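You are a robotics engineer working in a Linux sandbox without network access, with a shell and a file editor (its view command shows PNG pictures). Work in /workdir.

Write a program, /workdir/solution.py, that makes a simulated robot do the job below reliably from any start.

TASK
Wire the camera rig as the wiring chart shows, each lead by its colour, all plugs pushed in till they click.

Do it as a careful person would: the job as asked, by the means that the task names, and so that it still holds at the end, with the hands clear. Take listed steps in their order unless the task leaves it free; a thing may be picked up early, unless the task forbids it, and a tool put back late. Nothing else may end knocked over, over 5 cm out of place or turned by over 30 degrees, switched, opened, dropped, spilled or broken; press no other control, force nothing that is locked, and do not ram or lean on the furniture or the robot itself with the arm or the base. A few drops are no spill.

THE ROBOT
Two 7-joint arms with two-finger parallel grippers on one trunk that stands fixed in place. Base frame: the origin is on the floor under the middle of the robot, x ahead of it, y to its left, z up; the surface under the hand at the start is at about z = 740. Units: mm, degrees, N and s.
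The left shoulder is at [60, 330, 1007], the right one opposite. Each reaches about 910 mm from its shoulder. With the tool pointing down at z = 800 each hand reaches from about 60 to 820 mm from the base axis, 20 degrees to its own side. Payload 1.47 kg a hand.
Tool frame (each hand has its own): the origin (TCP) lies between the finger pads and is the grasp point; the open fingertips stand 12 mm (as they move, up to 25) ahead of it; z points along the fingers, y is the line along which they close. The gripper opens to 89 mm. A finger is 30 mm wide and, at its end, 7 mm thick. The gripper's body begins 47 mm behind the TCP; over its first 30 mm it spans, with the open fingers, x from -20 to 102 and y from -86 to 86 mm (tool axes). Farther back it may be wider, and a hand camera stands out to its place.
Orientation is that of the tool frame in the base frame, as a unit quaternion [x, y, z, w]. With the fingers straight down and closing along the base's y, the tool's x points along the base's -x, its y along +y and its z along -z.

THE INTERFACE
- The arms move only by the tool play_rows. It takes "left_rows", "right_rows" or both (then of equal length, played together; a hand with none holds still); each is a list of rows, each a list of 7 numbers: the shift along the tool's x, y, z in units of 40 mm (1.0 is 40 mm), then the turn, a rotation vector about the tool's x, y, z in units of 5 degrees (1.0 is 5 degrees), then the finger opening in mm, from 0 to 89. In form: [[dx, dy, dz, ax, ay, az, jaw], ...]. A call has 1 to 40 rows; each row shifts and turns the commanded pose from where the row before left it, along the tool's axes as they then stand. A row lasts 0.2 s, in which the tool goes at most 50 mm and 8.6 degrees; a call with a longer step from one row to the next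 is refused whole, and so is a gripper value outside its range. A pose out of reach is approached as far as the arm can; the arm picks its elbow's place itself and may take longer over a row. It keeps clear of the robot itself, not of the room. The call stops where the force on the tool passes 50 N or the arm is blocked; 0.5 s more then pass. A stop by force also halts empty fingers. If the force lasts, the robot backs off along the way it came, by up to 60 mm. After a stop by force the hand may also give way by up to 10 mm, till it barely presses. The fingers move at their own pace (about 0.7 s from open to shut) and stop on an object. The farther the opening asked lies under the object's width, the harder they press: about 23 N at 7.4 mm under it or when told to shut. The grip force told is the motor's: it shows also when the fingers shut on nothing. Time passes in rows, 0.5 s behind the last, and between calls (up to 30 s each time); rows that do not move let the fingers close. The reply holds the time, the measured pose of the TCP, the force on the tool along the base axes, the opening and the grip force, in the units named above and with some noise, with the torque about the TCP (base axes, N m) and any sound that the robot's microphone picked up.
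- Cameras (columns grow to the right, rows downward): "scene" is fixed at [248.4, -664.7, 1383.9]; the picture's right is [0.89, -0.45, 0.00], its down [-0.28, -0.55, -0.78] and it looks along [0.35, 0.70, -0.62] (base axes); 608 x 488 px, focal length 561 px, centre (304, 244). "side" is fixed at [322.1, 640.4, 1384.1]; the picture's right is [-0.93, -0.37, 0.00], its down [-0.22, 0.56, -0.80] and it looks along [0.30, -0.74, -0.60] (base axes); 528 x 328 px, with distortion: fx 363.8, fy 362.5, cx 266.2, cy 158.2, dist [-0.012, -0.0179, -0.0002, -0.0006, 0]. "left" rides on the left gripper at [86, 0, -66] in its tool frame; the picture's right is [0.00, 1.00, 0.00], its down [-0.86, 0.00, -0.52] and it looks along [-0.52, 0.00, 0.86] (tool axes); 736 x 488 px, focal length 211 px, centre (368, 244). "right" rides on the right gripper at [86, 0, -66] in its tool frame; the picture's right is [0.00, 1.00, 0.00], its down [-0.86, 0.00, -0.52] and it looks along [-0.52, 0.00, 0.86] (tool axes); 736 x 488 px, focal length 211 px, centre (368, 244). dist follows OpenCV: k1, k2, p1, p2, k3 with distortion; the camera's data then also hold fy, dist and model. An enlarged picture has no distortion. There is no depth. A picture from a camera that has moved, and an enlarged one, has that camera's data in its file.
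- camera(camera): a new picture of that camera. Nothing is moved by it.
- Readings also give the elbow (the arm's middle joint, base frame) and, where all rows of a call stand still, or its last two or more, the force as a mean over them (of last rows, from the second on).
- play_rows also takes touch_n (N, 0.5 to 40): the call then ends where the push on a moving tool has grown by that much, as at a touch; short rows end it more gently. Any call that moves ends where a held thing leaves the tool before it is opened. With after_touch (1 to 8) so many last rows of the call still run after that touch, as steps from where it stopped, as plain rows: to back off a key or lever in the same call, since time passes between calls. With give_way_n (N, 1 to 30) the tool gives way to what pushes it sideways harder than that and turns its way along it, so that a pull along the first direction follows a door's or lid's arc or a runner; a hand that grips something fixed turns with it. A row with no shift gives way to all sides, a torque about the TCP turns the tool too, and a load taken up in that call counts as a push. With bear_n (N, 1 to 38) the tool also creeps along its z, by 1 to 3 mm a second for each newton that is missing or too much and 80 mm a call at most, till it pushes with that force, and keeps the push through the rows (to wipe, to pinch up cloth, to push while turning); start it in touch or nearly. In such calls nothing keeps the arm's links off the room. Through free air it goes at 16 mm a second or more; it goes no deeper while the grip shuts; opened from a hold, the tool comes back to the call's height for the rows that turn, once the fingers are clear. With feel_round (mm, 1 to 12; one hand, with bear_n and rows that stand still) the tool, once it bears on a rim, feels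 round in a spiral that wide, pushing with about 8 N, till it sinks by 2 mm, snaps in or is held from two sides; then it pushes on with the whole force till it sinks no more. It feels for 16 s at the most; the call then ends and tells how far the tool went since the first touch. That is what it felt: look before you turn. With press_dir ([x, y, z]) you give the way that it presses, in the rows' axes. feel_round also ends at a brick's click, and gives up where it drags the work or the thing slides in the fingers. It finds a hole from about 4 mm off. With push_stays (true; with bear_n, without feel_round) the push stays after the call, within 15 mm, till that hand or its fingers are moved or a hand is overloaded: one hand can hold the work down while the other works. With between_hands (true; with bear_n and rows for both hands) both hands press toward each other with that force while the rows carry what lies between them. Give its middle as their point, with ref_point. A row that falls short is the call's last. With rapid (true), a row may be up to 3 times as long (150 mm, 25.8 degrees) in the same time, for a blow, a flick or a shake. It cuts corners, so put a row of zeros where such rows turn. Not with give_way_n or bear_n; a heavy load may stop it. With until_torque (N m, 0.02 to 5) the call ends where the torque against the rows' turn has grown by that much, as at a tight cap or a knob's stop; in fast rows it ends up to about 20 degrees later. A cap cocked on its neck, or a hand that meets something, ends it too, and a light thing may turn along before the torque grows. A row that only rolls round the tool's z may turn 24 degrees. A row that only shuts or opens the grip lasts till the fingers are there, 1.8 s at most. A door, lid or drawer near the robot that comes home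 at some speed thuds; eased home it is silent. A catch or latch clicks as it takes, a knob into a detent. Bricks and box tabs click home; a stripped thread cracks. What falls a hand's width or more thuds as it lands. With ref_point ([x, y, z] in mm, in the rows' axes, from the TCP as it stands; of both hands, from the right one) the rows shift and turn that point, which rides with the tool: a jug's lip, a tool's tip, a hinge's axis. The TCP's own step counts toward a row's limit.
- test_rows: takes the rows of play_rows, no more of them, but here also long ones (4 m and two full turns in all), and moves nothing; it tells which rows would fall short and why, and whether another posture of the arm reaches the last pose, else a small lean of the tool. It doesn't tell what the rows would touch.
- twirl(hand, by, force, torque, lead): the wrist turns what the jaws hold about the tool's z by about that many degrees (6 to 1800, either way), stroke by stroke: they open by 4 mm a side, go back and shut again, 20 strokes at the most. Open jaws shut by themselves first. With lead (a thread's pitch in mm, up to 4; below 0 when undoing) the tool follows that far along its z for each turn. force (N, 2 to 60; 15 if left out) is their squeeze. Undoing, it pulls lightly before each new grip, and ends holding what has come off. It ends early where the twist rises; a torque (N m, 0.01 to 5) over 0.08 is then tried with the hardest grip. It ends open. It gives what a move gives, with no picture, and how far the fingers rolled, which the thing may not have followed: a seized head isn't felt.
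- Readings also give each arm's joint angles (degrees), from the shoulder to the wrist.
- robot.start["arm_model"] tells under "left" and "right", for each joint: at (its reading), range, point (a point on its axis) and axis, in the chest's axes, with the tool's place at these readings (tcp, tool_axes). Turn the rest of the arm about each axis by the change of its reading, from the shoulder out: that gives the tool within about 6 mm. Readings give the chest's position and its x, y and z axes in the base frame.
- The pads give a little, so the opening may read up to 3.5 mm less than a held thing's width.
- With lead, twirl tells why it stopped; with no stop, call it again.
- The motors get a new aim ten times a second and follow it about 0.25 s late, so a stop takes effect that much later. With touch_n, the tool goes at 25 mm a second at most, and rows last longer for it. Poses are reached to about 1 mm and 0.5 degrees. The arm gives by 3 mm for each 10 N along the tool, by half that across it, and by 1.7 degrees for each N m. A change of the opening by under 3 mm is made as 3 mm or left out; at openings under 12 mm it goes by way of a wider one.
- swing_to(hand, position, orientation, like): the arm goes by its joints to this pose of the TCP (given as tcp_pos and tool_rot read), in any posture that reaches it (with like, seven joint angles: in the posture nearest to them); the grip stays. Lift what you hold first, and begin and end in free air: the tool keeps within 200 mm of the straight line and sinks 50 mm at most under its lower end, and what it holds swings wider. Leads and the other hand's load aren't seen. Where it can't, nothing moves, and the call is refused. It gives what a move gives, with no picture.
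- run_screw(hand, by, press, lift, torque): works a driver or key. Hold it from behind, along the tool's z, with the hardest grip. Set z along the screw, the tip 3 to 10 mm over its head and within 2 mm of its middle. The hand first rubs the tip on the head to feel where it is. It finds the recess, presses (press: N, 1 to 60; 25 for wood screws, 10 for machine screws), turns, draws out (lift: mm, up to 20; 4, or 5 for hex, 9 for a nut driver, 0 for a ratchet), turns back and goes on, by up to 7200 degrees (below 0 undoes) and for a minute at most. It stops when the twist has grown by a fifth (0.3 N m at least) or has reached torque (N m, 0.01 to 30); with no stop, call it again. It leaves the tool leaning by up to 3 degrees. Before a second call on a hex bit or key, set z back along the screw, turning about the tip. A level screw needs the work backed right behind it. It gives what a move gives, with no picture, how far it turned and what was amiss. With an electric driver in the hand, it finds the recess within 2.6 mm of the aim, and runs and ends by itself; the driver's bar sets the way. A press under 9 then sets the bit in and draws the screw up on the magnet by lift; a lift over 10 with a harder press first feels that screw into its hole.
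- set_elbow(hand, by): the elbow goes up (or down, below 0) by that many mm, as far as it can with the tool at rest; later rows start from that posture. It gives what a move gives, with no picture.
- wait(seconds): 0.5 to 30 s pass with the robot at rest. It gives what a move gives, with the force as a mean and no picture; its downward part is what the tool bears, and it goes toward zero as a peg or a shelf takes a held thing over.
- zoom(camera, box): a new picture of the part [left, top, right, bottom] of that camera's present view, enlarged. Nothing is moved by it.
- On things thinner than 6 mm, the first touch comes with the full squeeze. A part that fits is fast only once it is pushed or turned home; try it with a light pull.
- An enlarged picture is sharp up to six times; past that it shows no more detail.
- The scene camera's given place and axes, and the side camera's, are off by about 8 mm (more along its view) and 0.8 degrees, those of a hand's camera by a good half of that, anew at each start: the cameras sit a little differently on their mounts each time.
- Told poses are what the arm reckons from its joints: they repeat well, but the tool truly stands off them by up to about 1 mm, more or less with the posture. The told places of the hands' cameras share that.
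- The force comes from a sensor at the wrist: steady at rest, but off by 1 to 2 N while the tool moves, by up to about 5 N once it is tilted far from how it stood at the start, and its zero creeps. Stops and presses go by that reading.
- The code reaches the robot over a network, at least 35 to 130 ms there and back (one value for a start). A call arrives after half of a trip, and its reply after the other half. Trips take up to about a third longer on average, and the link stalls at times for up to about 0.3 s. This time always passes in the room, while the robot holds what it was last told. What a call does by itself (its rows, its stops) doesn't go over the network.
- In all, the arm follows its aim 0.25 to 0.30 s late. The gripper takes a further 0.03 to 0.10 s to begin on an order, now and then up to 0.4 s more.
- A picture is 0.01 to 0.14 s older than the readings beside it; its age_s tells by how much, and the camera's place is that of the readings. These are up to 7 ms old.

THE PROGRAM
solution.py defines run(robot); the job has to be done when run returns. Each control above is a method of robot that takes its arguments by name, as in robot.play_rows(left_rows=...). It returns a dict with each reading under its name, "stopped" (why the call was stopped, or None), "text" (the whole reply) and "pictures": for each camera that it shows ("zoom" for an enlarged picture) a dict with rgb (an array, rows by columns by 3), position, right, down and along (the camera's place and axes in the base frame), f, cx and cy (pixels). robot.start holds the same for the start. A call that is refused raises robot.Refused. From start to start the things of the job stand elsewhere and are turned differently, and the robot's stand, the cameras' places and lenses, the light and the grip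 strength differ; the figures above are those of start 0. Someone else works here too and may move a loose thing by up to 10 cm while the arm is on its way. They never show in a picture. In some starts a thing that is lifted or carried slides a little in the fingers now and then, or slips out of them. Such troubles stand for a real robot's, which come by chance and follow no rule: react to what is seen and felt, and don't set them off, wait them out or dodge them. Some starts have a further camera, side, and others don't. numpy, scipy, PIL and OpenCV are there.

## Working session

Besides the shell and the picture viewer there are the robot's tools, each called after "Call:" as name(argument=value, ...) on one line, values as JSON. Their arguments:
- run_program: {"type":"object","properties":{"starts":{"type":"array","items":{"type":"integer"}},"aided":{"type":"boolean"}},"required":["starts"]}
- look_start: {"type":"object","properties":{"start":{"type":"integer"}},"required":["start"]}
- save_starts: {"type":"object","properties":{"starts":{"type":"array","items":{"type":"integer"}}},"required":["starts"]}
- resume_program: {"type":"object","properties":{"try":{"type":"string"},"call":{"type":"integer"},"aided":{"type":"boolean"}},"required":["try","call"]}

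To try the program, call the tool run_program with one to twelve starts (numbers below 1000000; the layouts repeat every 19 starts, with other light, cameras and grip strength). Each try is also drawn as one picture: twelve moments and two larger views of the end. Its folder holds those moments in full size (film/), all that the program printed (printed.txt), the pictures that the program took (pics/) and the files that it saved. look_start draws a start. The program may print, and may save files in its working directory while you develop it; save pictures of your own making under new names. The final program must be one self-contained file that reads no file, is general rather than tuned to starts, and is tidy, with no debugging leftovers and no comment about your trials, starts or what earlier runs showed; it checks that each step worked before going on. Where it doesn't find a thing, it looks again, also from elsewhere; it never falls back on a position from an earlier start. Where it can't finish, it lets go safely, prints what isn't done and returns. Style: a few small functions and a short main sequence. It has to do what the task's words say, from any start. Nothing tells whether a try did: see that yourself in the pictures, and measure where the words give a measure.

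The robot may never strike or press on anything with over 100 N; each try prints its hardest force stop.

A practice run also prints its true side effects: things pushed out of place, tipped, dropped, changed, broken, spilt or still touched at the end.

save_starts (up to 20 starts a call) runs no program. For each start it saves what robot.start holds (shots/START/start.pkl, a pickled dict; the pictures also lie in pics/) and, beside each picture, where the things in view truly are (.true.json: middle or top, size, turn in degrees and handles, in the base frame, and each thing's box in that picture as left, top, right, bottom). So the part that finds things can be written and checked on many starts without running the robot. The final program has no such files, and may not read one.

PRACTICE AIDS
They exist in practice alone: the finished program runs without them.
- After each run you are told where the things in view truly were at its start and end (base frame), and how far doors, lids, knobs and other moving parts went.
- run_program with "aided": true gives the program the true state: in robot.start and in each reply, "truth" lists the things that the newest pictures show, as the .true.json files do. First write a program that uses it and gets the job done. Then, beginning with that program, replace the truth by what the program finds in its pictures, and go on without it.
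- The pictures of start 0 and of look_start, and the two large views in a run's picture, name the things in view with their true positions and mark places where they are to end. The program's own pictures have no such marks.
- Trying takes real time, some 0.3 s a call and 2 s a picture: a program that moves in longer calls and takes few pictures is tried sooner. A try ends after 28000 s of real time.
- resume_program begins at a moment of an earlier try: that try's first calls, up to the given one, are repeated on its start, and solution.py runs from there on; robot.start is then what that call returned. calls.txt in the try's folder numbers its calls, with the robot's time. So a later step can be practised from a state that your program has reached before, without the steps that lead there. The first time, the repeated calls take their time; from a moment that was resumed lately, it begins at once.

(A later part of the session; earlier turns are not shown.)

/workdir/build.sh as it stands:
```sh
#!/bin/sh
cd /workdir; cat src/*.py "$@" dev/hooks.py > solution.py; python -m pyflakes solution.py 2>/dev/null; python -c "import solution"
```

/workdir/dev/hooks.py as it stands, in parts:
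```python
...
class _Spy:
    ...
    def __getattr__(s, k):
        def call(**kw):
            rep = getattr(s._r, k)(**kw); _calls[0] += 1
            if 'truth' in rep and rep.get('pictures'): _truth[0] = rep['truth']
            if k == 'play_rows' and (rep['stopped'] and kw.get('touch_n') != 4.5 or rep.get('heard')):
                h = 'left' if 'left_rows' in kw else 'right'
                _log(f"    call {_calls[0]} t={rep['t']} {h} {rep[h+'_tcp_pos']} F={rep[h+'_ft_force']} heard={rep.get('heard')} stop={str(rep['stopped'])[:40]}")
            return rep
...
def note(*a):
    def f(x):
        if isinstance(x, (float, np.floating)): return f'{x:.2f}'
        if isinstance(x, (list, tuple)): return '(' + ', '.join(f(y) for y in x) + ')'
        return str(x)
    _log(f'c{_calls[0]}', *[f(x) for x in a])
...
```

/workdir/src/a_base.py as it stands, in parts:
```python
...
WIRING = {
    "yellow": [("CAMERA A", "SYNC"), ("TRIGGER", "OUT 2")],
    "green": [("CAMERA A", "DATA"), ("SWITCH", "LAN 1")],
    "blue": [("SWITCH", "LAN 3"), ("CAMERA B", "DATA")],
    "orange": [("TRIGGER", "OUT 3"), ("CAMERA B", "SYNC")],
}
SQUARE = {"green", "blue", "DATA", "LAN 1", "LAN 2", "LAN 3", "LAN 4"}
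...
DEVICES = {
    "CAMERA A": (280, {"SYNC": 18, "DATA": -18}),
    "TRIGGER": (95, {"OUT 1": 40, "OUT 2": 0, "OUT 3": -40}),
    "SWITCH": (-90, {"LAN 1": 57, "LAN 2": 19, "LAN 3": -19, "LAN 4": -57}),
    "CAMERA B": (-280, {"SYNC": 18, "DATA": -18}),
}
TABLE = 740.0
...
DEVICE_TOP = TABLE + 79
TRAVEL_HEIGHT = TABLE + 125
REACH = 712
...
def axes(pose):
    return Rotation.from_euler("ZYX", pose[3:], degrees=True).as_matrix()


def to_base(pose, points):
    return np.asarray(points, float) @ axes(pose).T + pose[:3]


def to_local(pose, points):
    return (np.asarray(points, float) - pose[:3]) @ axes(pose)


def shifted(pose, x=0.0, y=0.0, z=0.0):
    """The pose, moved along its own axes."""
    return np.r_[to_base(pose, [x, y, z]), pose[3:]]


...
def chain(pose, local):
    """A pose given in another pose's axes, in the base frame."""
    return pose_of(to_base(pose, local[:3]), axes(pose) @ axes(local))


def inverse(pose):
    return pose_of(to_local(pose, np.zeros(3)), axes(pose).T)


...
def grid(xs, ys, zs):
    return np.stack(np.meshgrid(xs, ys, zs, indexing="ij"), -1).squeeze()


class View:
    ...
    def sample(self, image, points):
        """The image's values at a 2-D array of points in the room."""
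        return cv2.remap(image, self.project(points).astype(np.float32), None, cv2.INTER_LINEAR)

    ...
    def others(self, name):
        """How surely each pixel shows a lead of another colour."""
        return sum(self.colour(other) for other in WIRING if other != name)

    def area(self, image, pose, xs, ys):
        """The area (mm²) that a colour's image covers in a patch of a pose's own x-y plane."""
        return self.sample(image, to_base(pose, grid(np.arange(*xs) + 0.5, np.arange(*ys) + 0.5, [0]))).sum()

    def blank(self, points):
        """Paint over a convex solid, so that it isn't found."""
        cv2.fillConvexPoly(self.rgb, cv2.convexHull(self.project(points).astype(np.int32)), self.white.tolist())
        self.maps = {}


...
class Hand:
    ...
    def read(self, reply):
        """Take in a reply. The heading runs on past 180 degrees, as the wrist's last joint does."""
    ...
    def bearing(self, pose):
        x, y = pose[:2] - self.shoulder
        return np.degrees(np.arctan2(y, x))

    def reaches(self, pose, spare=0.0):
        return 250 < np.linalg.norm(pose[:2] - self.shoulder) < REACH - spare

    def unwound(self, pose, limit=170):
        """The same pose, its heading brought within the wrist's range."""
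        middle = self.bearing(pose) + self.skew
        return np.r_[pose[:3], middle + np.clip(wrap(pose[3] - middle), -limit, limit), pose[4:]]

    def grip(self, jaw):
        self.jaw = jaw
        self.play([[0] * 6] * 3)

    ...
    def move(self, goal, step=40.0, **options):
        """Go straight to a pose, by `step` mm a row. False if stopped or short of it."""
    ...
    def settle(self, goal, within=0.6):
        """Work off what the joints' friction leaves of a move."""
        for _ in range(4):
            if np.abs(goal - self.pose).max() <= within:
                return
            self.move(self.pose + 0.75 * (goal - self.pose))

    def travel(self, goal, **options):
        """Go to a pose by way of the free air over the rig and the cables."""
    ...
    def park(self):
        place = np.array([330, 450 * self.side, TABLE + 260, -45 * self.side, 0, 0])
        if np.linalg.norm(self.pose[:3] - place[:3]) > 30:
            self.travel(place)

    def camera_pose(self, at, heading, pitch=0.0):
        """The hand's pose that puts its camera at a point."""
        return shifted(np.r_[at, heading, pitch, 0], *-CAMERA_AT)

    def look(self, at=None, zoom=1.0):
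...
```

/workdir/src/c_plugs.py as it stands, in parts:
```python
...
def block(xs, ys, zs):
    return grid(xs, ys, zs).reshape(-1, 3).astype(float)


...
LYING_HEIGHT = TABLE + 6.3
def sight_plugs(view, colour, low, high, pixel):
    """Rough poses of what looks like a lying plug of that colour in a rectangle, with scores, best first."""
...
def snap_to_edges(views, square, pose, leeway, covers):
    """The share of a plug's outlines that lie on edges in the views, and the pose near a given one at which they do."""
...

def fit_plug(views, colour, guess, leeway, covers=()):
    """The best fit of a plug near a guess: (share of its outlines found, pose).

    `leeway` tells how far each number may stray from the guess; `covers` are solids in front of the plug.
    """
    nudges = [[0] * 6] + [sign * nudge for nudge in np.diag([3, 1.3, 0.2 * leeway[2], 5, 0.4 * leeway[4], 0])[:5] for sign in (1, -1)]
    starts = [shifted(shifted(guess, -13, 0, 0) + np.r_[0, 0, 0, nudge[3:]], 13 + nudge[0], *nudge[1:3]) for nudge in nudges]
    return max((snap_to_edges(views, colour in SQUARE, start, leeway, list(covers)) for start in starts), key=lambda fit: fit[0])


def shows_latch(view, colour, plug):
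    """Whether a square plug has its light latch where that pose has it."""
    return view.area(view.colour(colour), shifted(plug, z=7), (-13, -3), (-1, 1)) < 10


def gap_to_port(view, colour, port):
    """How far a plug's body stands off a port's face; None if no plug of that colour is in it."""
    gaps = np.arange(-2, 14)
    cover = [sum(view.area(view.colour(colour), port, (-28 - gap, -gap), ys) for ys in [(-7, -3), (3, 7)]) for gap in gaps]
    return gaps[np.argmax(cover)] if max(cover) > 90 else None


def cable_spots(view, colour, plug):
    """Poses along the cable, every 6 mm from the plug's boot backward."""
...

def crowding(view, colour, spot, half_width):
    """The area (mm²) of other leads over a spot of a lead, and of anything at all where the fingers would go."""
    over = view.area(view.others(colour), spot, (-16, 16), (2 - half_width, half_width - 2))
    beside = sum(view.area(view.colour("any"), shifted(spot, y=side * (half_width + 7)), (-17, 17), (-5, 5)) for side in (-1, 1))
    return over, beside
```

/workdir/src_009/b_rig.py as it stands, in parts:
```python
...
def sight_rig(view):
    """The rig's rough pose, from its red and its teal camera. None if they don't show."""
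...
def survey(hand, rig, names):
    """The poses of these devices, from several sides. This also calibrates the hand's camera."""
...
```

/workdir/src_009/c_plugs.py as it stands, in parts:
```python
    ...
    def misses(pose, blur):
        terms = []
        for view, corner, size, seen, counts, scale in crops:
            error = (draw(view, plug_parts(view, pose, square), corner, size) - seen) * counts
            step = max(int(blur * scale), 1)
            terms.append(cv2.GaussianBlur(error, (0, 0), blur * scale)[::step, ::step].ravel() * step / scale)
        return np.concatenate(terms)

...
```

```bash
cd /workdir; python - <<'E'
s=open('src/c_plugs.py').read()
old=s[s.index('def fit_plug'):s.index('def shows_latch')]
new='''def fit_plug(views, colour, guess, leeway, covers=()):
    """The best fit of a plug of that colour near a guess: (share of its outlines found, pose).

    `leeway` tells how far each number may stray from the guess; `covers` are solids in front of the plug.
    """
    nudges = np.diag([3, 1.3, 0.2 * leeway[2], 5, 0.4 * leeway[4], 0])
    starts = [chain(chain(shifted(guess, -13), nudge), np.r_[13, np.zeros(5)]) for nudge in np.r_[nudges, -nudges[:5]]]
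    fits = [snap_to_edges(views, colour in SQUARE, start, leeway, list(covers)) for start in starts]
    share, pose = max(fits, key=lambda fit: fit[0])
    return share * all(view.area(view.colour(colour), pose, (-26, -2), (-5, 5)) > 60 for view in views), pose


'''
s=s.replace(old,new)
old=s[s.index('def crowding'):]
new='''def crowding(view, colour, spot, half_width):
    """The area (mm²) of other leads over a spot of a lead, and of anything at all where the fingers would go."""
    over, near = (view.area(view.others(colour), spot, (-16, 16), (-y, y)) for y in (half_width - 2, half_width + 2))
    beside = [view.area(view.colour("any"), shifted(spot, y=y), (-17, 17), (-5, 5)) for y in (-half_width - 7, half_width + 7)]
    return over, near - over + sum(beside)
'''
s=s.replace(old,new)
open('src/c_plugs.py','w').write(s)
E
cat > src/d_handle.py <<'E'


# ---------------------------------------------------------------- handling a plug

OPEN = 22
GRIP_BACK = 19
FINGERTIPS = block([-15, 15], [-18, 18], [-25])
CARRY_HEIGHT = TABLE + 96
SEARCH = [(0, 0), (0, 2), (0, -2), (2, 0), (-2, 0), (0, 4), (0, -4)]


def gripper_outline():
    """Points on the slightly opened gripper, in the hand's own axes."""
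    heights = np.arange(-25, 62, 2.5)
    widths = np.interp(heights, [-25, -17, 20, 45, 62], [18, 26, 31, 63, 63])
    fingers = [block([-15, 0, 15], np.linspace(-w, w, 9), [z]) for z, w in zip(heights, widths)]
    return np.vstack(fingers + [block(np.linspace(-20, 102, 16), np.linspace(-52, 52, 9), [47, 55, 62])])


GRIPPER = gripper_outline()


def collides(pose, rig, seated=(), margin=3.0):
    """Whether the gripper at this pose would touch the rig or a plug in its port."""
    points = to_base(pose, GRIPPER)
    x, y, _ = to_local(rig, points).T
    hit = (x > -margin) & (np.abs(y) < 325) & (points[:, 2] < DEVICE_TOP + 3) | (x > -5) & (points[:, 2] < TABLE + 14)
    for port in seated:
        x, y, z = to_local(port, points).T
        hit |= (x > -55) & (np.abs(y) < 10) & (np.abs(z) < 10)
    return hit.any()


def over_table(pose):
    """How high the fingertips are over the table."""
    return to_base(pose, FINGERTIPS)[:, 2].min() - TABLE


def grasp_pose(spot, rig, seated):
    """The least tilted pose of the hand that takes a spot of a lead deeply and clear of the rig, or None."""
    tilts = itertools.product(range(0, -25, -4), range(-33, 34, 3))
    for pitch, roll in sorted(tilts, key=lambda tilt: abs(tilt[1]) + 0.6 * abs(tilt[0])):
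        pose = shifted(np.r_[spot[:4], pitch, roll], z=19)
        pose = shifted(pose, z=-min(over_table(pose), 9) / axes(pose)[2, 2])
        if not collides(pose, rig, seated):
            return pose
    return None


def take(hand, pose, spare=0.0):
    """Close the fingers at a pose. If it is on the table, feel for that and keep `spare` mm above it."""
    above = lambda: -to_local(hand.pose, pose[:3])[2]
    if not (hand.travel(shifted(pose, z=88)) and hand.move(shifted(pose, z=25))):
        return False
    hand.settle(shifted(pose, z=25), within=0.8)
    hand.move(shifted(pose, z=7), step=4, touch_n=6)
    if above() > 22:
        return False
    if over_table(pose) > max(spare, 0.5):
        hand.move(pose, step=1.5, touch_n=5)
    else:
        for _ in range(2):
            hand.move(shifted(pose, z=-7), step=1, touch_n=4.5)
            note('touch', above(), hand.force)
            if over_table(hand.pose) < 1.5:
                break
        # A tilted hand's lower finger lifts as it closes, so the hand may sink by as much.
        rise = 0.5 - 5 * abs(np.sin(np.radians(pose[5])))
        hand.move(shifted(hand.pose, z=max(rise, spare - over_table(hand.pose)) if spare else rise))
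    if above() > 7:
        return False
    hand.grip(0)
    note('grip', above(), hand.force, hand.width)
    return hand.width > 2


def let_go(hand):
    hand.grip(max(hand.jaw, OPEN))
    hand.move(shifted(hand.pose, z=20), step=8)
    hand.move(shifted(hand.pose, z=max(TRAVEL_HEIGHT - hand.pose[2], 0)))


def carry(hand, goal, height=CARRY_HEIGHT):
    """Lift what the hand holds and bring it over a pose. False if the lead snags or slips out."""
    width, start = hand.width, hand.pose
    for pose in (shifted(start, z=height - start[2]), np.r_[goal[:2], height, goal[3:]]):
        if not hand.move(pose, touch_n=9) or hand.width < width - 4:
            note('carry failed', hand.stopped, hand.width, width, hand.force)
            return False
    return True


def lay_down(hand):
    """Lower what the hand holds till it touches the table, and let go."""
    if hand.jaw == 0 and hand.width > 2:
        hand.move(hand.pose - [0, 0, over_table(hand.pose) - 1.5, 0, 0, 0], step=3, touch_n=5)
    let_go(hand)


def check_held(hand, colour, held):
    """The plug's pose in the hand as the camera shows it; None if it isn't seen there."""
    view = hand.look(to_base(hand.pose, held[:3]), zoom=4)
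    fingers = [to_base(hand.pose, block([-15, 15], [side * (hand.width / 2 - 1.2), side * 15], [-25, 10])) for side in (-1, 1)]
    plug = chain(hand.pose, held)
    for _ in range(3):
        share, plug = fit_plug([view], colour, plug, [15, 10, 15, 15, 30], fingers)
        if share > 0.9:
            break
    seen = chain(inverse(hand.pose), plug) * [1, 0, 1, 0, 1, colour in SQUARE] - [0, 0, 0, 0, 0.4, 0]
    note('in hand', seen, share)
    if share < 0.72:
        return None
    if np.all(np.abs(seen - held)[[0, 2, 4]] < [2.5, 2.5, 3]):
        seen[:3] = (seen + held)[:3] / 2
    return seen


def along_port(hand, port, distance):
    """The hand's pose, moved that far toward a port."""
    return np.r_[hand.pose[:3] + axes(port)[:, 0] * distance, hand.pose[3:]]


def press(hand, port):
    """Push the held plug on into its port. True if it clicks."""
    for force in (20, 30):
        hand.move(along_port(hand, port, 24), step=1.2, touch_n=force)
        note('push', force, hand.clicked, to_local(port, hand.pose[:3]), hand.force)
        if hand.clicked or hand.width < 8:
            break
    return hand.clicked


def push_home(hand, port, held):
    """Feel the held plug's nose into the port and push till it clicks. Draws it back if it doesn't."""
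    seat = hand.unwound(chain(port, inverse(held)))
    at = lambda x, y=0.0, z=0.0: np.r_[seat[:3] + axes(port) @ [x, y, z], seat[3:]]
    depth = lambda: to_local(port, to_base(hand.pose, held[:3]))[0]
    if not hand.move(at(-22), step=5, touch_n=9):
        return False
    for y, z in SEARCH:
        hand.move(at(-18, y, z))
        hand.settle(at(-18, y, z))
        hand.move(at(6, y, z), step=1.5, touch_n=10)
        note('in?', y, z, hand.pose - at(0), hand.force)
        if hand.clicked or depth() > -10.5 and press(hand, port):
            return True
        if depth() > -8 or hand.width < 8:
            break
    hand.move(along_port(hand, port, -24 - depth()), step=5)
    return False


def insert(hand, colour, held, port):
    """Bring the held plug to its port, see how it sits in the fingers, and plug it in."""
    for _ in range(2):
        if not carry(hand, hand.unwound(chain(shifted(port, -26), inverse(held)))):
            return False
        held = check_held(hand, colour, held)
        if held is None or abs(held[5]) > 22 or collides(chain(port, inverse(held)), port, margin=0.5):
            return False
        if push_home(hand, port, held):
            return True
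    return False
E
cat > src/e_job.py <<'E'


# ---------------------------------------------------------------- the job

class Job:
    def __init__(self, robot):
        self.hands = [Hand(robot, "left"), Hand(robot, "right")]
        self.rig = None
        self.ports = {}
        self.done = set()
        self.tries = dict.fromkeys(WIRING, 0)
        self.misses = dict.fromkeys(WIRING, 0)

    def nearest_hand(self, pose):
        return min(self.hands, key=lambda hand: np.linalg.norm(pose[:2] - hand.shoulder))

    def use(self, hand):
        """That hand, with the other one out of its way."""
        self.hands[hand is self.hands[0]].park()
        hand.jaw = OPEN
        return hand

    def open_ports(self, colour):
        return [key for key in WIRING[colour] if key in self.ports and key not in self.done]

    def seated(self):
        return [self.ports[key] for key in self.done]

    def grasp(self, hand, spot):
        pose = grasp_pose(spot, self.rig, self.seated())
        return hand.unwound(pose) if pose is not None and hand.reaches(pose) else None

    def find_ports(self):
        for x, hand in itertools.product((380, 300), self.hands):
            self.use(hand).travel(hand.camera_pose([x, 60 * hand.side, TABLE + 340], -180 * hand.side, 22))
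            self.rig = sight_rig(hand.look())
            if self.rig is not None:
                break
        else:
            return
        along = lambda name, label: DEVICES[name][0] + DEVICES[name][1][label]
        for hand in self.hands:
            keys = [key for key in sum(WIRING.values(), []) if self.nearest_hand(shifted(self.rig, 0, along(*key))) is hand]
            devices = survey(self.use(hand), self.rig, [name for name in DEVICES if name in dict(keys)])
            note(hand.name, hand.mount, devices)
            self.ports.update({(name, label): shifted(devices[name], 0, DEVICES[name][1][label])
                               for name, label in keys if name in devices})
        if self.ports:
            self.rig = np.mean([shifted(pose, 0, -along(*key)) for key, pose in self.ports.items()], 0)

    def overview(self, hand, attempt):
        """A picture of the table from above, with the seated plugs painted over."""
        x, y, zoom = [(520, 20, 1.5), (480, 170, 1.2), (540, -70, 1.0), (400, 80, 1.0)][attempt % 4]
        self.use(hand).travel(hand.camera_pose([x, y * hand.side, TABLE + 330], 0, -28))
        view = hand.look([x, y * hand.side, TABLE], zoom)
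        for port in self.seated():
            view.blank(to_base(port, block([-50, 3], [-10, 10], [-9, 9])))
        return view

    def candidates(self, table, colour):
        """Rough poses of a lead's loose plugs, in the order to try them, each with the port that leaves no twist."""
        found = sight_plugs(table, colour, (250, -560), (self.rig[0] - 3, 560), 1.5)
        note('overview', colour, found)
        keys, plugs = self.open_ports(colour), [pose for _, pose in found]
        pairs = [(plug, min(keys, key=lambda key: abs(self.ports[key][1] - plug[1]))) for plug in plugs]
        if len(keys) > 1 and len(found) > 1 and found[1][0] > 0.7 * found[0][0]:
            far, near = sorted(plugs[:2], key=lambda plug: -plug[0])
            pairs[:2] = zip([far, near], keys if to_local(near, far[:3])[1] > 0 else keys[::-1])
        return pairs

    def inspect(self, hand, colour, rough):
        """A picture from straight above a plug, and its pose; None if it isn't there."""
        middle = shifted(rough, -13)[:3]
        above = hand.camera_pose(middle + [0, 0, 178], hand.unwound(rough, 150)[3])
        if not hand.reaches(above, 10):
            above = hand.camera_pose(middle + [0, 0, 178], hand.bearing(rough))
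        self.use(hand).travel(hand.unwound(above))
        view = hand.look(shifted(rough, -45)[:3], zoom=1.8)
        guesses = [guess for _, guess in sight_plugs(view, colour, middle[:2] - 20, middle[:2] + 20, 0.8)[:1]]
        guesses += [shifted(shifted(guess, -28) + [0, 0, 0, 180, 0, 0]) for guess in guesses]
        fits = [fit_plug([view], colour, guess, [10, 10, 2, 20, 10]) for guess in guesses]
        share, plug = max(fits, key=lambda fit: fit[0], default=(0, None))
        note('inspect', plug, share, [f[0] for f in fits])
        return view, plug if share > 0.45 else None

    def body_grasp(self, hand, plug):
        """The hand's pose that takes a plug so that it can be plugged in, or None."""
        pose = self.grasp(hand, shifted(plug, -GRIP_BACK - max(plug[4], 0) / 6))
        return pose if pose is not None and abs(pose[5]) < 25 and pose[4] > -13 else None

    def pick(self, hand, colour, view, plug, spare):
        """Take the plug by its body, after a second look. Gives its pose in the hand, or None."""
        hand.travel(shifted(self.body_grasp(hand, plug), z=88))
        second = hand.look(shifted(plug, -13)[:3], zoom=3)
        share, plug = fit_plug([view, second], colour, plug, [10, 10, 10, 20, 30])
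        note('pick', plug, share, hand.pose[4:], spare)
        if abs(plug[4]) < 6 and shifted(plug, -13)[2] < LYING_HEIGHT + 4:
            plug = np.r_[plug[:2], LYING_HEIGHT, plug[3], 0, 0]
        grasp = self.body_grasp(hand, plug)
        if share < 0.45 or grasp is None:
            return None
        if take(hand, grasp, spare) and 11.5 < hand.width < (16.5 if colour in SQUARE else 14.3):
            held = chain(inverse(hand.pose), plug) * [1, 0, 1, 0, 1, 0]
            note('held', held)
            return held
        let_go(hand)
        return None

    def bare_place(self, table, colour, plug, hands, back):
        """The way from a plug to a bare place about `back` mm behind it, clear of the rig and in these hands' reach."""
        xs, ys = np.arange(280, self.rig[0], 2.0), np.arange(-450, 450, 2.0)
        bare = table.sample(1 - table.colour("any"), grid(xs, ys, [TABLE + 3])) > 0.5
        room = 2 * cv2.distanceTransform(bare.astype(np.uint8), cv2.DIST_L2, 3)[::4, ::4].ravel()
        places, body = block(xs[::4], ys[::4], [LYING_HEIGHT]), shifted(plug, -GRIP_BACK)
        crossed = table.sample(table.others(colour), np.linspace(body[:3], places, 60, axis=1))[:, 15:].max(1)
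        cost = np.linalg.norm(places - shifted(body, -back)[:3], axis=1) + 6 * np.maximum(38 - room, 0) + 40 * crossed
        cost += 1e4 * (to_local(self.rig, places)[:, 0] > -95)
        tethers = [(hand.shoulder, REACH - 40) for hand in hands]
        tethers += [(self.ports[key][:2], 440) for key in WIRING[colour] if key in self.done]
        for anchor, length in tethers:
            cost += 1e4 * (np.linalg.norm(places[:, :2] - anchor, axis=1) > length)
        return places[cost.argmin(), :2] - body[:2]

    def pull_free(self, hand, colour, view, plug, way):
        """Take a lead where the fingers have most room, and move its plug that way."""
        spots = [(shifted(plug, x), 7) for x in (-4, -14, -24, -34)] + [(spot, 4) for spot in cable_spots(view, colour, plug)[::2]]
        holds = []
        for spot, half_width in spots:
            grasp = self.grasp(hand, spot)
            if grasp is not None:
                over, beside = crowding(view, colour, spot, half_width)
                cost = 4 * over + beside + np.abs(grasp[4:]) @ [3, 6] + 0.3 * np.linalg.norm(spot[:2] - plug[:2])
                holds.append((cost, grasp, 2 * half_width + 8))
        if holds:
            best = sorted(holds, key=lambda hold: hold[0])[:3]
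            cost, grasp, hand.jaw = best[self.tries[colour] // 3 % len(best)]
            note('pull free', [h[0] for h in holds], cost, grasp, way)
            if take(hand, grasp):
                carry(hand, np.r_[grasp[:2] + way, 0, grasp[3], 0, 0], TABLE + 75)
            lay_down(hand)

    def plug_in(self, hand, colour, held, key, aside):
        """Plug in what the hand holds; failing that, lay it down at `aside`."""
        port = self.ports[key]
        in_reach = hand.reaches(shifted(port, -10))
        if in_reach and insert(hand, colour, held, port):
            note('DONE', key)
            self.done.add(key)
            let_go(hand)
            return
        note('aside', aside)
        if hand.width > 2:
            carry(hand, aside)
        lay_down(hand)

    def step(self, colour):
        """Plug in one end of a lead, or bring it to where it can be taken better."""
        table = self.overview(self.nearest_hand(self.ports[self.open_ports(colour)[0]]), self.tries[colour] // 2)
        for rough, key in self.candidates(table, colour):
            owner = self.nearest_hand(self.ports[key])
            hand = owner if owner.reaches(shifted(rough, -GRIP_BACK), 8) else self.nearest_hand(rough)
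            note('==', colour, key, rough, hand.name)
            view, plug = self.inspect(hand, colour, rough)
            if plug is not None:
                break
        else:
            return
        over, beside = crowding(view, colour, shifted(plug, -GRIP_BACK), 7)
        note('crowding', over, beside)
        if over > 10 or beside > 300 or self.misses[colour] > 1 or self.body_grasp(hand, plug) is None:
            self.misses[colour] = 0
            return self.pull_free(hand, colour, view, plug, self.bare_place(table, colour, plug, [hand, owner], 50))
        held = self.pick(hand, colour, view, plug, 0 if beside < 15 else 4.8)
        self.misses[colour] = self.misses[colour] + 1 if held is None else 0
        if held is not None:
            way = self.bare_place(table, colour, plug, [hand, owner], 0)
            self.plug_in(hand, colour, held, key, np.r_[hand.pose[:2] + way, 0, hand.pose[3], 0, 0])

    def wire(self, colour):
        for _ in range(8):
            left = len(self.open_ports(colour))
            if left:
                self.step(colour)
                self.tries[colour] = 0 if len(self.open_ports(colour)) < left else self.tries[colour] + 1

    def check_port(self, colour, key, doubtful):
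        """Look whether a port holds its plug, and push home one that stands out or may have come loose."""
        port = self.ports[key]
        hand = self.use(self.nearest_hand(port))
        hand.travel(hand.camera_pose(shifted(port, -5, 0, 160)[:3], port[3]))
        gap = gap_to_port(hand.look(shifted(port, -20)[:3], zoom=3), colour, port)
        note('check', key, gap, doubtful)
        if gap is not None and gap < 3.5 and key in self.done and not doubtful:
            return
        self.done.discard(key)
        if gap is None:
            return
        if take(hand, hand.unwound(shifted(port, -gap - GRIP_BACK - 1, 0, 18))) and (press(hand, port) or gap < 3.5):
            self.done.add(key)
        elif hand.jaw == 0 and hand.width > 8:
            hand.move(along_port(hand, port, -22), step=5)
            return self.plug_in(hand, colour, np.r_[GRIP_BACK, 0, -18, 0, 0, 0], key, hand.unwound(shifted(port, -150)))
        let_go(hand)

    def check_ports(self):
        doubtful = any(hand.popped for hand in self.hands)
        for hand in self.hands:
            hand.popped = False
        leads = {key: colour for colour, keys in WIRING.items() for key in keys}
        for key in sorted(self.ports, key=lambda key: self.ports[key][1]):
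            self.check_port(leads[key], key, doubtful)

    def missing(self):
        return [(colour, key) for colour, keys in WIRING.items() for key in keys if key not in self.done]


def run(robot):
    job = Job(robot)
    try:
        job.find_ports()
        for _ in range(3):
            for colour in WIRING:
                job.wire(colour)
            job.check_ports()
            if not job.missing():
                break
    except robot.Refused as refusal:
        print(f"The robot refused a move: {refusal}")
    for hand in job.hands:
        if hand.jaw == 0:
            lay_down(hand)
        hand.park()
    for colour, key in job.missing():
        print(f"Not done: the {colour} lead is not in {' '.join(key)}.")
E
python - <<'E'
s=open('/workdir/dev/hooks.py').read()
s=s.replace("stop={str(rep['stopped'])[:40]}\")","stop={str(rep['stopped'])[:(40 if 'touch' in str(rep['stopped']) else 300)]}\")")
open('/workdir/dev/hooks.py','w').write(s)
E
./build.sh; grep -h "stop=" runs/009_*/log.txt | sed 's/.*stop=//' | sed 's/[0-9.]\+/N/g' | sort | uniq -c; (time python dev/t_new.py h) 2>&1 | tail -8
```

```text
      2 None
    101 stopped in row N (left hand): the force
    154 stopped in row N (left hand): the force 
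      1 stopped in row N (left hand): the held t
     78 stopped in row N (right hand): the forc
     78 stopped in row N (right hand): the force
start4/v026.pkl yellow [ 17.74   0.83 -20.37  -0.52   2.06   0.  ] [ 16.9    0.29 -20.     0.11   0.    -0.11] 0.78
start4/v068.pkl orange [ 18.25   0.59 -19.09  -0.51   2.09  -0.  ] [ 17.2    0.53 -19.2    0.11   0.     0.  ] 1.0
False 58 [-0.21  0.43  0.36 -0.05  0.54  0.    0.98] [0.88 0.86 0.74 0.52 0.48 0.18 0.02]
True 58 [-0.86  0.43 -0.58  0.21  0.36  0.17  0.97] [0.65 0.76 1.13 0.41 0.3  0.45 0.01]

real	0m16.716s
user	0m16.426s
sys	0m0.424s
```

```bash
cd /workdir; python - <<'E'
s=open('/workdir/dev/hooks.py').read()
s=s.replace("stop={str(rep['stopped'])[:(40 if 'touch' in str(rep['stopped']) else 300)]}\")","stop={str(rep['stopped'])[30:130]}\")")
open('/workdir/dev/hooks.py','w').write(s)
s=open('src/e_job.py').read()
s=s.replace("""            self.plug_in(hand, colour, held, key, np.r_[hand.pose[:2] + way, 0, hand.pose[3], 0, 0])
""","""            self.plug_in(hand, colour, held, key, np.r_[hand.pose[:2] + way, 0, hand.pose[3], 0, 0])
            if key not in self.done and hand is owner:
                self.check_port(colour, key, False)
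""")
s=s.replace("note('crowding', over, beside)","note('crowding', over, beside, colour not in SQUARE or shows_latch(view, colour, plug))")
open('src/e_job.py','w').write(s)
E
./build.sh
```

```text
(no output)
```

Call:
run_program(starts=[0,1,2,3,4,5,6,7,8,9,10,11], aided=true)

```text
start 0: the program ran to its end; ended at 568 s after 337 calls; force stops 0; side effects: none; picture: runs/010_start0/film.png
truly, at the start (base frame, mm): yellow lead middle [428.0, 110.0, 743.0]; yellow plug middle [510.0, -38.0, 746.0], turned -145.0 degrees; yellow plug middle [537.0, 1.0, 746.0], turned -151.0 degrees; green lead middle [606.0, -342.0, 744.0]; green plug middle [622.0, -181.0, 746.0], turned -13.0 degrees; green plug middle [665.0, -192.0, 746.0], turned -13.0 degrees; orange lead middle [429.0, 230.0, 744.0]; orange plug middle [462.0, 65.0, 746.0], turned -157.0 degrees; orange plug middle [514.0, 97.0, 746.0], turned -158.0 degrees; blue lead middle [532.0, -351.0, 744.0]; blue plug middle [486.0, -194.0, 746.0], turned 9.0 degrees; blue plug middle [528.0, -193.0, 746.0], turned 3.0 degrees
truly, at the end (base frame, mm): yellow lead middle [571.0, 127.0, 776.0]; yellow plug middle [688.0, 90.0, 790.0], turned -90.0 degrees; yellow plug middle [688.0, 293.0, 790.0], turned -89.0 degrees; green lead middle [609.0, 87.0, 776.0]; green plug middle [687.0, 257.0, 790.0], turned -90.0 degrees; green plug middle [687.0, -36.0, 790.0], turned -95.0 degrees; orange lead middle [580.0, -52.0, 768.0]; orange plug middle [688.0, -267.0, 790.0], turned -90.0 degrees; orange plug middle [688.0, 50.0, 790.0], turned -90.0 degrees; blue lead middle [535.0, -213.0, 760.0]; blue plug middle [688.0, -114.0, 790.0], turned -90.0 degrees; blue plug middle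 [688.0, -303.0, 790.0], turned -90.0 degrees

start 1: the program ran to its end; ended at 618 s after 381 calls; force stops 0; side effects: none; picture: runs/010_start1/film.png
truly, at the start (base frame, mm): yellow lead middle [588.0, 165.0, 743.0]; yellow plug middle [607.0, 4.0, 746.0], turned -165.0 degrees; yellow plug middle [650.0, 15.0, 746.0], turned -165.0 degrees; green lead middle [640.0, -250.0, 743.0]; green plug middle [613.0, -90.0, 746.0], turned 2.0 degrees; green plug middle [657.0, -89.0, 746.0], turned 2.0 degrees; orange lead middle [502.0, 179.0, 743.0]; orange plug middle [507.0, 17.0, 746.0], turned -171.0 degrees; orange plug middle [550.0, 24.0, 746.0], turned -171.0 degrees; blue lead middle [522.0, -215.0, 743.0]; blue plug middle [493.0, -56.0, 746.0], turned 2.0 degrees; blue plug middle [537.0, -55.0, 746.0], turned 2.0 degrees
truly, at the end (base frame, mm): yellow lead middle [535.0, 186.0, 761.0]; yellow plug middle [688.0, 90.0, 790.0], turned -90.0 degrees; yellow plug middle [688.0, 293.0, 790.0], turned -90.0 degrees; green lead middle [545.0, 103.0, 764.0]; green plug middle [687.0, 257.0, 790.0], turned -90.0 degrees; green plug middle [687.0, -37.0, 790.0], turned -90.0 degrees; orange lead middle [549.0, -105.0, 762.0]; orange plug middle [688.0, -267.0, 790.0], turned -90.0 degrees; orange plug middle [688.0, 50.0, 790.0], turned -90.0 degrees; blue lead middle [535.0, -213.0, 761.0]; blue plug middle [688.0, -114.0, 790.0], turned -90.0 degrees; blue plug middle [688.0, -303.0, 790.0], turned -90.0 degrees

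start 2: the program ran to its end; ended at 769 s after 448 calls; force stops 0; side effects: none; picture: runs/010_start2/film.png
truly, at the start (base frame, mm): yellow lead middle [653.0, 259.0, 743.0]; yellow plug middle [629.0, 98.0, 746.0], turned 179.0 degrees; yellow plug middle [673.0, 98.0, 746.0], turned 179.0 degrees; green lead middle [576.0, -181.0, 743.0]; green plug middle [624.0, -28.0, 746.0], turned -24.0 degrees; green plug middle [664.0, -46.0, 746.0], turned -26.0 degrees; orange lead middle [459.0, 112.0, 743.0]; orange plug middle [535.0, -31.0, 746.0], turned -144.0 degrees; orange plug middle [570.0, -6.0, 746.0], turned -144.0 degrees; blue lead middle [485.0, -271.0, 744.0]; blue plug middle [468.0, -100.0, 746.0], turned 1.0 degrees; blue plug middle [505.0, -124.0, 747.0], turned 5.0 degrees
truly, at the end (base frame, mm): yellow lead middle [573.0, 123.0, 767.0]; yellow plug middle [688.0, 90.0, 790.0], turned -90.0 degrees; yellow plug middle [688.0, 293.0, 790.0], turned -89.0 degrees; green lead middle [562.0, 75.0, 766.0]; green plug middle [687.0, 257.0, 790.0], turned -90.0 degrees; green plug middle [687.0, -38.0, 790.0], turned -90.0 degrees; orange lead middle [595.0, -41.0, 776.0]; orange plug middle [688.0, -267.0, 790.0], turned -91.0 degrees; orange plug middle [688.0, 50.0, 790.0], turned -90.0 degrees; blue lead middle [535.0, -212.0, 761.0]; blue plug middle [688.0, -114.0, 790.0], turned -90.0 degrees; blue plug middle [687.0, -303.0, 790.0], turned -90.0 degrees

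start 3: the program ran to its end; ended at 1016 s after 602 calls; force stops 0; side effects: none; picture: runs/010_start3/film.png
truly, at the start (base frame, mm): yellow lead middle [643.0, 282.0, 743.0]; yellow plug middle [622.0, 129.0, 746.0], turned 167.0 degrees; yellow plug middle [665.0, 119.0, 746.0], turned 167.0 degrees; green lead middle [634.0, -195.0, 743.0]; green plug middle [595.0, -48.0, 746.0], turned 23.0 degrees; green plug middle [637.0, -31.0, 746.0], turned 22.0 degrees; orange lead middle [550.0, 289.0, 743.0]; orange plug middle [512.0, 132.0, 746.0], turned 174.0 degrees; orange plug middle [556.0, 127.0, 746.0], turned 174.0 degrees; blue lead middle [602.0, -116.0, 743.0]; blue plug middle [530.0, 29.0, 746.0], turned 18.0 degrees; blue plug middle [572.0, 43.0, 746.0], turned 21.0 degrees
truly, at the end (base frame, mm): yellow lead middle [560.0, 243.0, 755.0]; yellow plug middle [687.0, 343.0, 790.0], turned -90.0 degrees; yellow plug middle [688.0, 140.0, 790.0], turned -90.0 degrees; green lead middle [584.0, 97.0, 765.0]; green plug middle [687.0, 307.0, 790.0], turned -90.0 degrees; green plug middle [687.0, 12.0, 790.0], turned -89.0 degrees; orange lead middle [567.0, -27.0, 763.0]; orange plug middle [688.0, -217.0, 790.0], turned -90.0 degrees; orange plug middle [688.0, 100.0, 790.0], turned -90.0 degrees; blue lead middle [552.0, -163.0, 761.0]; blue plug middle [688.0, -253.0, 790.0], turned -90.0 degrees; blue plug middle [688.0, -64.0, 790.0], turned -90.0 degrees

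start 4: the program ran to its end; ended at 816 s after 530 calls; force stops 0; side effects: none; picture: runs/010_start4/film.png
truly, at the start (base frame, mm): yellow lead middle [548.0, 317.0, 743.0]; yellow plug middle [584.0, 159.0, 746.0], turned -159.0 degrees; yellow plug middle [625.0, 175.0, 746.0], turned -159.0 degrees; green lead middle [618.0, -157.0, 743.0]; green plug middle [616.0, 4.0, 746.0], turned -3.0 degrees; green plug middle [659.0, -1.0, 746.0], turned -7.0 degrees; orange lead middle [622.0, 226.0, 746.0]; orange plug middle [524.0, 100.0, 746.0], turned 153.0 degrees; orange plug middle [563.0, 80.0, 746.0], turned 153.0 degrees; blue lead middle [580.0, -257.0, 744.0]; blue plug middle [503.0, -108.0, 746.0], turned 21.0 degrees; blue plug middle [538.0, -111.0, 747.0], turned 25.0 degrees
truly, at the end (base frame, mm): yellow lead middle [583.0, 185.0, 765.0]; yellow plug middle [688.0, 343.0, 790.0], turned -89.0 degrees; yellow plug middle [688.0, 140.0, 790.0], turned -90.0 degrees; green lead middle [548.0, 153.0, 759.0]; green plug middle [687.0, 307.0, 790.0], turned -89.0 degrees; green plug middle [687.0, 12.0, 790.0], turned -91.0 degrees; orange lead middle [598.0, 10.0, 776.0]; orange plug middle [688.0, -217.0, 790.0], turned -91.0 degrees; orange plug middle [688.0, 100.0, 790.0], turned -90.0 degrees; blue lead middle [535.0, -162.0, 760.0]; blue plug middle [688.0, -64.0, 790.0], turned -90.0 degrees; blue plug middle [688.0, -253.0, 790.0], turned -90.0 degrees

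start 5: the program ran to its end; ended at 927 s after 560 calls; force stops 0; side effects: none; picture: runs/010_start5/film.png
truly, at the start (base frame, mm): yellow lead middle [591.0, 172.0, 743.0]; yellow plug middle [614.0, 13.0, 746.0], turned -162.0 degrees; yellow plug middle [650.0, 21.0, 746.0], turned -166.0 degrees; green lead middle [582.0, -377.0, 744.0]; green plug middle [583.0, -216.0, 747.0], turned -7.0 degrees; green plug middle [625.0, -221.0, 746.0], turned -8.0 degrees; orange lead middle [545.0, 43.0, 743.0]; orange plug middle [613.0, -104.0, 746.0], turned -147.0 degrees; orange plug middle [650.0, -80.0, 746.0], turned -146.0 degrees; blue lead middle [527.0, -258.0, 743.0]; blue plug middle [473.0, -106.0, 746.0], turned 12.0 degrees; blue plug middle [516.0, -97.0, 746.0], turned 12.0 degrees
truly, at the end (base frame, mm): yellow lead middle [536.0, 142.0, 760.0]; yellow plug middle [688.0, 40.0, 790.0], turned -90.0 degrees; yellow plug middle [688.0, 243.0, 790.0], turned -90.0 degrees; green lead middle [547.0, 43.0, 764.0]; green plug middle [687.0, 207.0, 790.0], turned -90.0 degrees; green plug middle [688.0, -87.0, 790.0], turned -90.0 degrees; orange lead middle [568.0, -164.0, 771.0]; orange plug middle [688.0, 0.0, 790.0], turned -90.0 degrees; orange plug middle [688.0, -317.0, 790.0], turned -91.0 degrees; blue lead middle [534.0, -259.0, 760.0]; blue plug middle [687.0, -164.0, 789.0], turned -90.0 degrees; blue plug middle [687.0, -353.0, 789.0], turned -90.0 degrees

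start 6: the program ran to its end; ended at 832 s after 492 calls; force stops 1, the hardest at 50 N; side effects: none; picture: runs/010_start6/film.png
truly, at the start (base frame, mm): yellow lead middle [642.0, 134.0, 743.0]; yellow plug middle [582.0, -14.0, 746.0], turned 163.0 degrees; yellow plug middle [624.0, -27.0, 746.0], turned 163.0 degrees; green lead middle [564.0, -318.0, 743.0]; green plug middle [588.0, -163.0, 746.0], turned -14.0 degrees; green plug middle [628.0, -165.0, 746.0], turned -19.0 degrees; orange lead middle [536.0, 259.0, 743.0]; orange plug middle [491.0, 103.0, 746.0], turned 172.0 degrees; orange plug middle [535.0, 97.0, 746.0], turned 172.0 degrees; blue lead middle [462.0, -212.0, 743.0]; blue plug middle [515.0, -54.0, 746.0], turned -26.0 degrees; blue plug middle [548.0, -86.0, 746.0], turned -15.0 degrees
truly, at the end (base frame, mm): yellow lead middle [609.0, 97.0, 774.0]; yellow plug middle [688.0, 293.0, 790.0], turned -89.0 degrees; yellow plug middle [688.0, 90.0, 790.0], turned 90.0 degrees; green lead middle [548.0, 106.0, 759.0]; green plug middle [687.0, 257.0, 790.0], turned -90.0 degrees; green plug middle [687.0, -38.0, 790.0], turned -90.0 degrees; orange lead middle [591.0, -49.0, 770.0]; orange plug middle [688.0, -267.0, 790.0], turned -91.0 degrees; orange plug middle [688.0, 50.0, 790.0], turned -90.0 degrees; blue lead middle [535.0, -213.0, 761.0]; blue plug middle [688.0, -114.0, 790.0], turned -90.0 degrees; blue plug middle [687.0, -303.0, 790.0], turned -90.0 degrees

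start 7: the program ran to its end; ended at 612 s after 379 calls; force stops 0; side effects: none; picture: runs/010_start7/film.png
truly, at the start (base frame, mm): yellow lead middle [580.0, 221.0, 743.0]; yellow plug middle [596.0, 59.0, 746.0], turned -166.0 degrees; yellow plug middle [639.0, 70.0, 746.0], turned -166.0 degrees; green lead middle [649.0, -318.0, 743.0]; green plug middle [626.0, -159.0, 746.0], turned 0.0 degrees; green plug middle [670.0, -158.0, 746.0], turned 1.0 degrees; orange lead middle [461.0, 174.0, 743.0]; orange plug middle [453.0, 12.0, 746.0], turned -175.0 degrees; orange plug middle [497.0, 16.0, 746.0], turned -175.0 degrees; blue lead middle [576.0, -226.0, 743.0]; blue plug middle [523.0, -85.0, 746.0], turned 31.0 degrees; blue plug middle [561.0, -62.0, 746.0], turned 31.0 degrees
truly, at the end (base frame, mm): yellow lead middle [536.0, 143.0, 759.0]; yellow plug middle [688.0, 40.0, 790.0], turned -90.0 degrees; yellow plug middle [688.0, 243.0, 790.0], turned -90.0 degrees; green lead middle [586.0, 51.0, 769.0]; green plug middle [687.0, 207.0, 790.0], turned -90.0 degrees; green plug middle [687.0, -87.0, 790.0], turned -91.0 degrees; orange lead middle [560.0, -124.0, 763.0]; orange plug middle [688.0, -317.0, 790.0], turned -90.0 degrees; orange plug middle [688.0, 0.0, 790.0], turned -90.0 degrees; blue lead middle [537.0, -242.0, 760.0]; blue plug middle [688.0, -164.0, 790.0], turned -90.0 degrees; blue plug middle [688.0, -353.0, 790.0], turned -90.0 degrees

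start 8: the program ran to its end; ended at 1183 s after 725 calls; force stops 0; side effects: none; picture: runs/010_start8/film.png
truly, at the start (base frame, mm): yellow lead middle [635.0, 238.0, 743.0]; yellow plug middle [578.0, 86.0, 746.0], turned 167.0 degrees; yellow plug middle [621.0, 76.0, 746.0], turned 167.0 degrees; green lead middle [602.0, -251.0, 743.0]; green plug middle [626.0, -91.0, 746.0], turned -16.0 degrees; green plug middle [668.0, -103.0, 746.0], turned -16.0 degrees; orange lead middle [528.0, 259.0, 743.0]; orange plug middle [455.0, 115.0, 746.0], turned 161.0 degrees; orange plug middle [496.0, 100.0, 746.0], turned 161.0 degrees; blue lead middle [428.0, -217.0, 743.0]; blue plug middle [503.0, -74.0, 746.0], turned -36.0 degrees; blue plug middle [539.0, -100.0, 746.0], turned -36.0 degrees
truly, at the end (base frame, mm): yellow lead middle [568.0, 291.0, 757.0]; yellow plug middle [688.0, 140.0, 790.0], turned -90.0 degrees; yellow plug middle [688.0, 343.0, 790.0], turned -90.0 degrees; green lead middle [592.0, 157.0, 769.0]; green plug middle [687.0, 307.0, 790.0], turned -90.0 degrees; green plug middle [687.0, 12.0, 790.0], turned -90.0 degrees; orange lead middle [552.0, -66.0, 761.0]; orange plug middle [688.0, -217.0, 790.0], turned -91.0 degrees; orange plug middle [688.0, 100.0, 790.0], turned -90.0 degrees; blue lead middle [535.0, -154.0, 761.0]; blue plug middle [687.0, -64.0, 790.0], turned -90.0 degrees; blue plug middle [687.0, -253.0, 790.0], turned -90.0 degrees

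start 9: the program ran to its end; ended at 580 s after 352 calls; force stops 0; side effects: none; picture: runs/010_start9/film.png
truly, at the start (base frame, mm): yellow lead middle [662.0, 284.0, 743.0]; yellow plug middle [617.0, 136.0, 746.0], turned 157.0 degrees; yellow plug middle [658.0, 119.0, 746.0], turned 157.0 degrees; green lead middle [625.0, -205.0, 743.0]; green plug middle [603.0, -44.0, 746.0], turned 0.0 degrees; green plug middle [647.0, -45.0, 746.0], turned 0.0 degrees; orange lead middle [578.0, 210.0, 743.0]; orange plug middle [534.0, 54.0, 746.0], turned 172.0 degrees; orange plug middle [577.0, 48.0, 746.0], turned 172.0 degrees; blue lead middle [544.0, -201.0, 743.0]; blue plug middle [522.0, -41.0, 746.0], turned 0.0 degrees; blue plug middle [566.0, -41.0, 746.0], turned 0.0 degrees
truly, at the end (base frame, mm): yellow lead middle [538.0, 173.0, 762.0]; yellow plug middle [688.0, 90.0, 790.0], turned -90.0 degrees; yellow plug middle [688.0, 293.0, 790.0], turned -90.0 degrees; green lead middle [581.0, 47.0, 772.0]; green plug middle [687.0, 257.0, 790.0], turned -89.0 degrees; green plug middle [687.0, -38.0, 790.0], turned -90.0 degrees; orange lead middle [567.0, -77.0, 763.0]; orange plug middle [688.0, -267.0, 790.0], turned -91.0 degrees; orange plug middle [688.0, 50.0, 790.0], turned -90.0 degrees; blue lead middle [535.0, -213.0, 761.0]; blue plug middle [687.0, -114.0, 790.0], turned -90.0 degrees; blue plug middle [687.0, -303.0, 790.0], turned -90.0 degrees

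start 10: the program ran to its end; ended at 594 s after 359 calls; force stops 0; side effects: none; picture: runs/010_start10/film.png
truly, at the start (base frame, mm): yellow lead middle [600.0, 245.0, 744.0]; yellow plug middle [631.0, 100.0, 747.0], turned -151.0 degrees; yellow plug middle [669.0, 88.0, 746.0], turned -167.0 degrees; green lead middle [585.0, -180.0, 743.0]; green plug middle [576.0, -19.0, 746.0], turned -4.0 degrees; green plug middle [620.0, -22.0, 746.0], turned -4.0 degrees; orange lead middle [547.0, 185.0, 744.0]; orange plug middle [478.0, 38.0, 746.0], turned 162.0 degrees; orange plug middle [520.0, 24.0, 746.0], turned 162.0 degrees; blue lead middle [431.0, -273.0, 743.0]; blue plug middle [467.0, -115.0, 746.0], turned -21.0 degrees; blue plug middle [509.0, -131.0, 746.0], turned -21.0 degrees
truly, at the end (base frame, mm): yellow lead middle [540.0, 168.0, 761.0]; yellow plug middle [688.0, 90.0, 790.0], turned -90.0 degrees; yellow plug middle [688.0, 293.0, 790.0], turned -90.0 degrees; green lead middle [545.0, 107.0, 763.0]; green plug middle [687.0, 257.0, 790.0], turned -90.0 degrees; green plug middle [687.0, -37.0, 790.0], turned -90.0 degrees; orange lead middle [560.0, -76.0, 764.0]; orange plug middle [688.0, -267.0, 790.0], turned -90.0 degrees; orange plug middle [688.0, 50.0, 790.0], turned -90.0 degrees; blue lead middle [535.0, -212.0, 760.0]; blue plug middle [688.0, -114.0, 790.0], turned -90.0 degrees; blue plug middle [688.0, -303.0, 790.0], turned -90.0 degrees

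start 11: the program ran to its end; ended at 663 s after 405 calls; force stops 0; side effects: none; picture: runs/010_start11/film.png
truly, at the start (base frame, mm): yellow lead middle [613.0, 264.0, 743.0]; yellow plug middle [579.0, 105.0, 746.0], turned 176.0 degrees; yellow plug middle [623.0, 102.0, 746.0], turned 176.0 degrees; green lead middle [600.0, -245.0, 743.0]; green plug middle [580.0, -85.0, 746.0], turned -1.0 degrees; green plug middle [624.0, -86.0, 746.0], turned -1.0 degrees; orange lead middle [568.0, 78.0, 743.0]; orange plug middle [624.0, 19.0, 746.0], turned 145.0 degrees; orange plug middle [660.0, -6.0, 746.0], turned 145.0 degrees; blue lead middle [459.0, -167.0, 743.0]; blue plug middle [481.0, -7.0, 746.0], turned -16.0 degrees; blue plug middle [524.0, -19.0, 746.0], turned -16.0 degrees
truly, at the end (base frame, mm): yellow lead middle [536.0, 193.0, 760.0]; yellow plug middle [688.0, 90.0, 790.0], turned -90.0 degrees; yellow plug middle [688.0, 293.0, 790.0], turned -90.0 degrees; green lead middle [606.0, 35.0, 778.0]; green plug middle [687.0, 257.0, 790.0], turned -89.0 degrees; green plug middle [687.0, -38.0, 790.0], turned -89.0 degrees; orange lead middle [615.0, -123.0, 777.0]; orange plug middle [688.0, -266.0, 790.0], turned -91.0 degrees; orange plug middle [688.0, 50.0, 790.0], turned -90.0 degrees; blue lead middle [535.0, -214.0, 762.0]; blue plug middle [688.0, -114.0, 790.0], turned -90.0 degrees; blue plug middle [688.0, -303.0, 790.0], turned -90.0 degrees
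```

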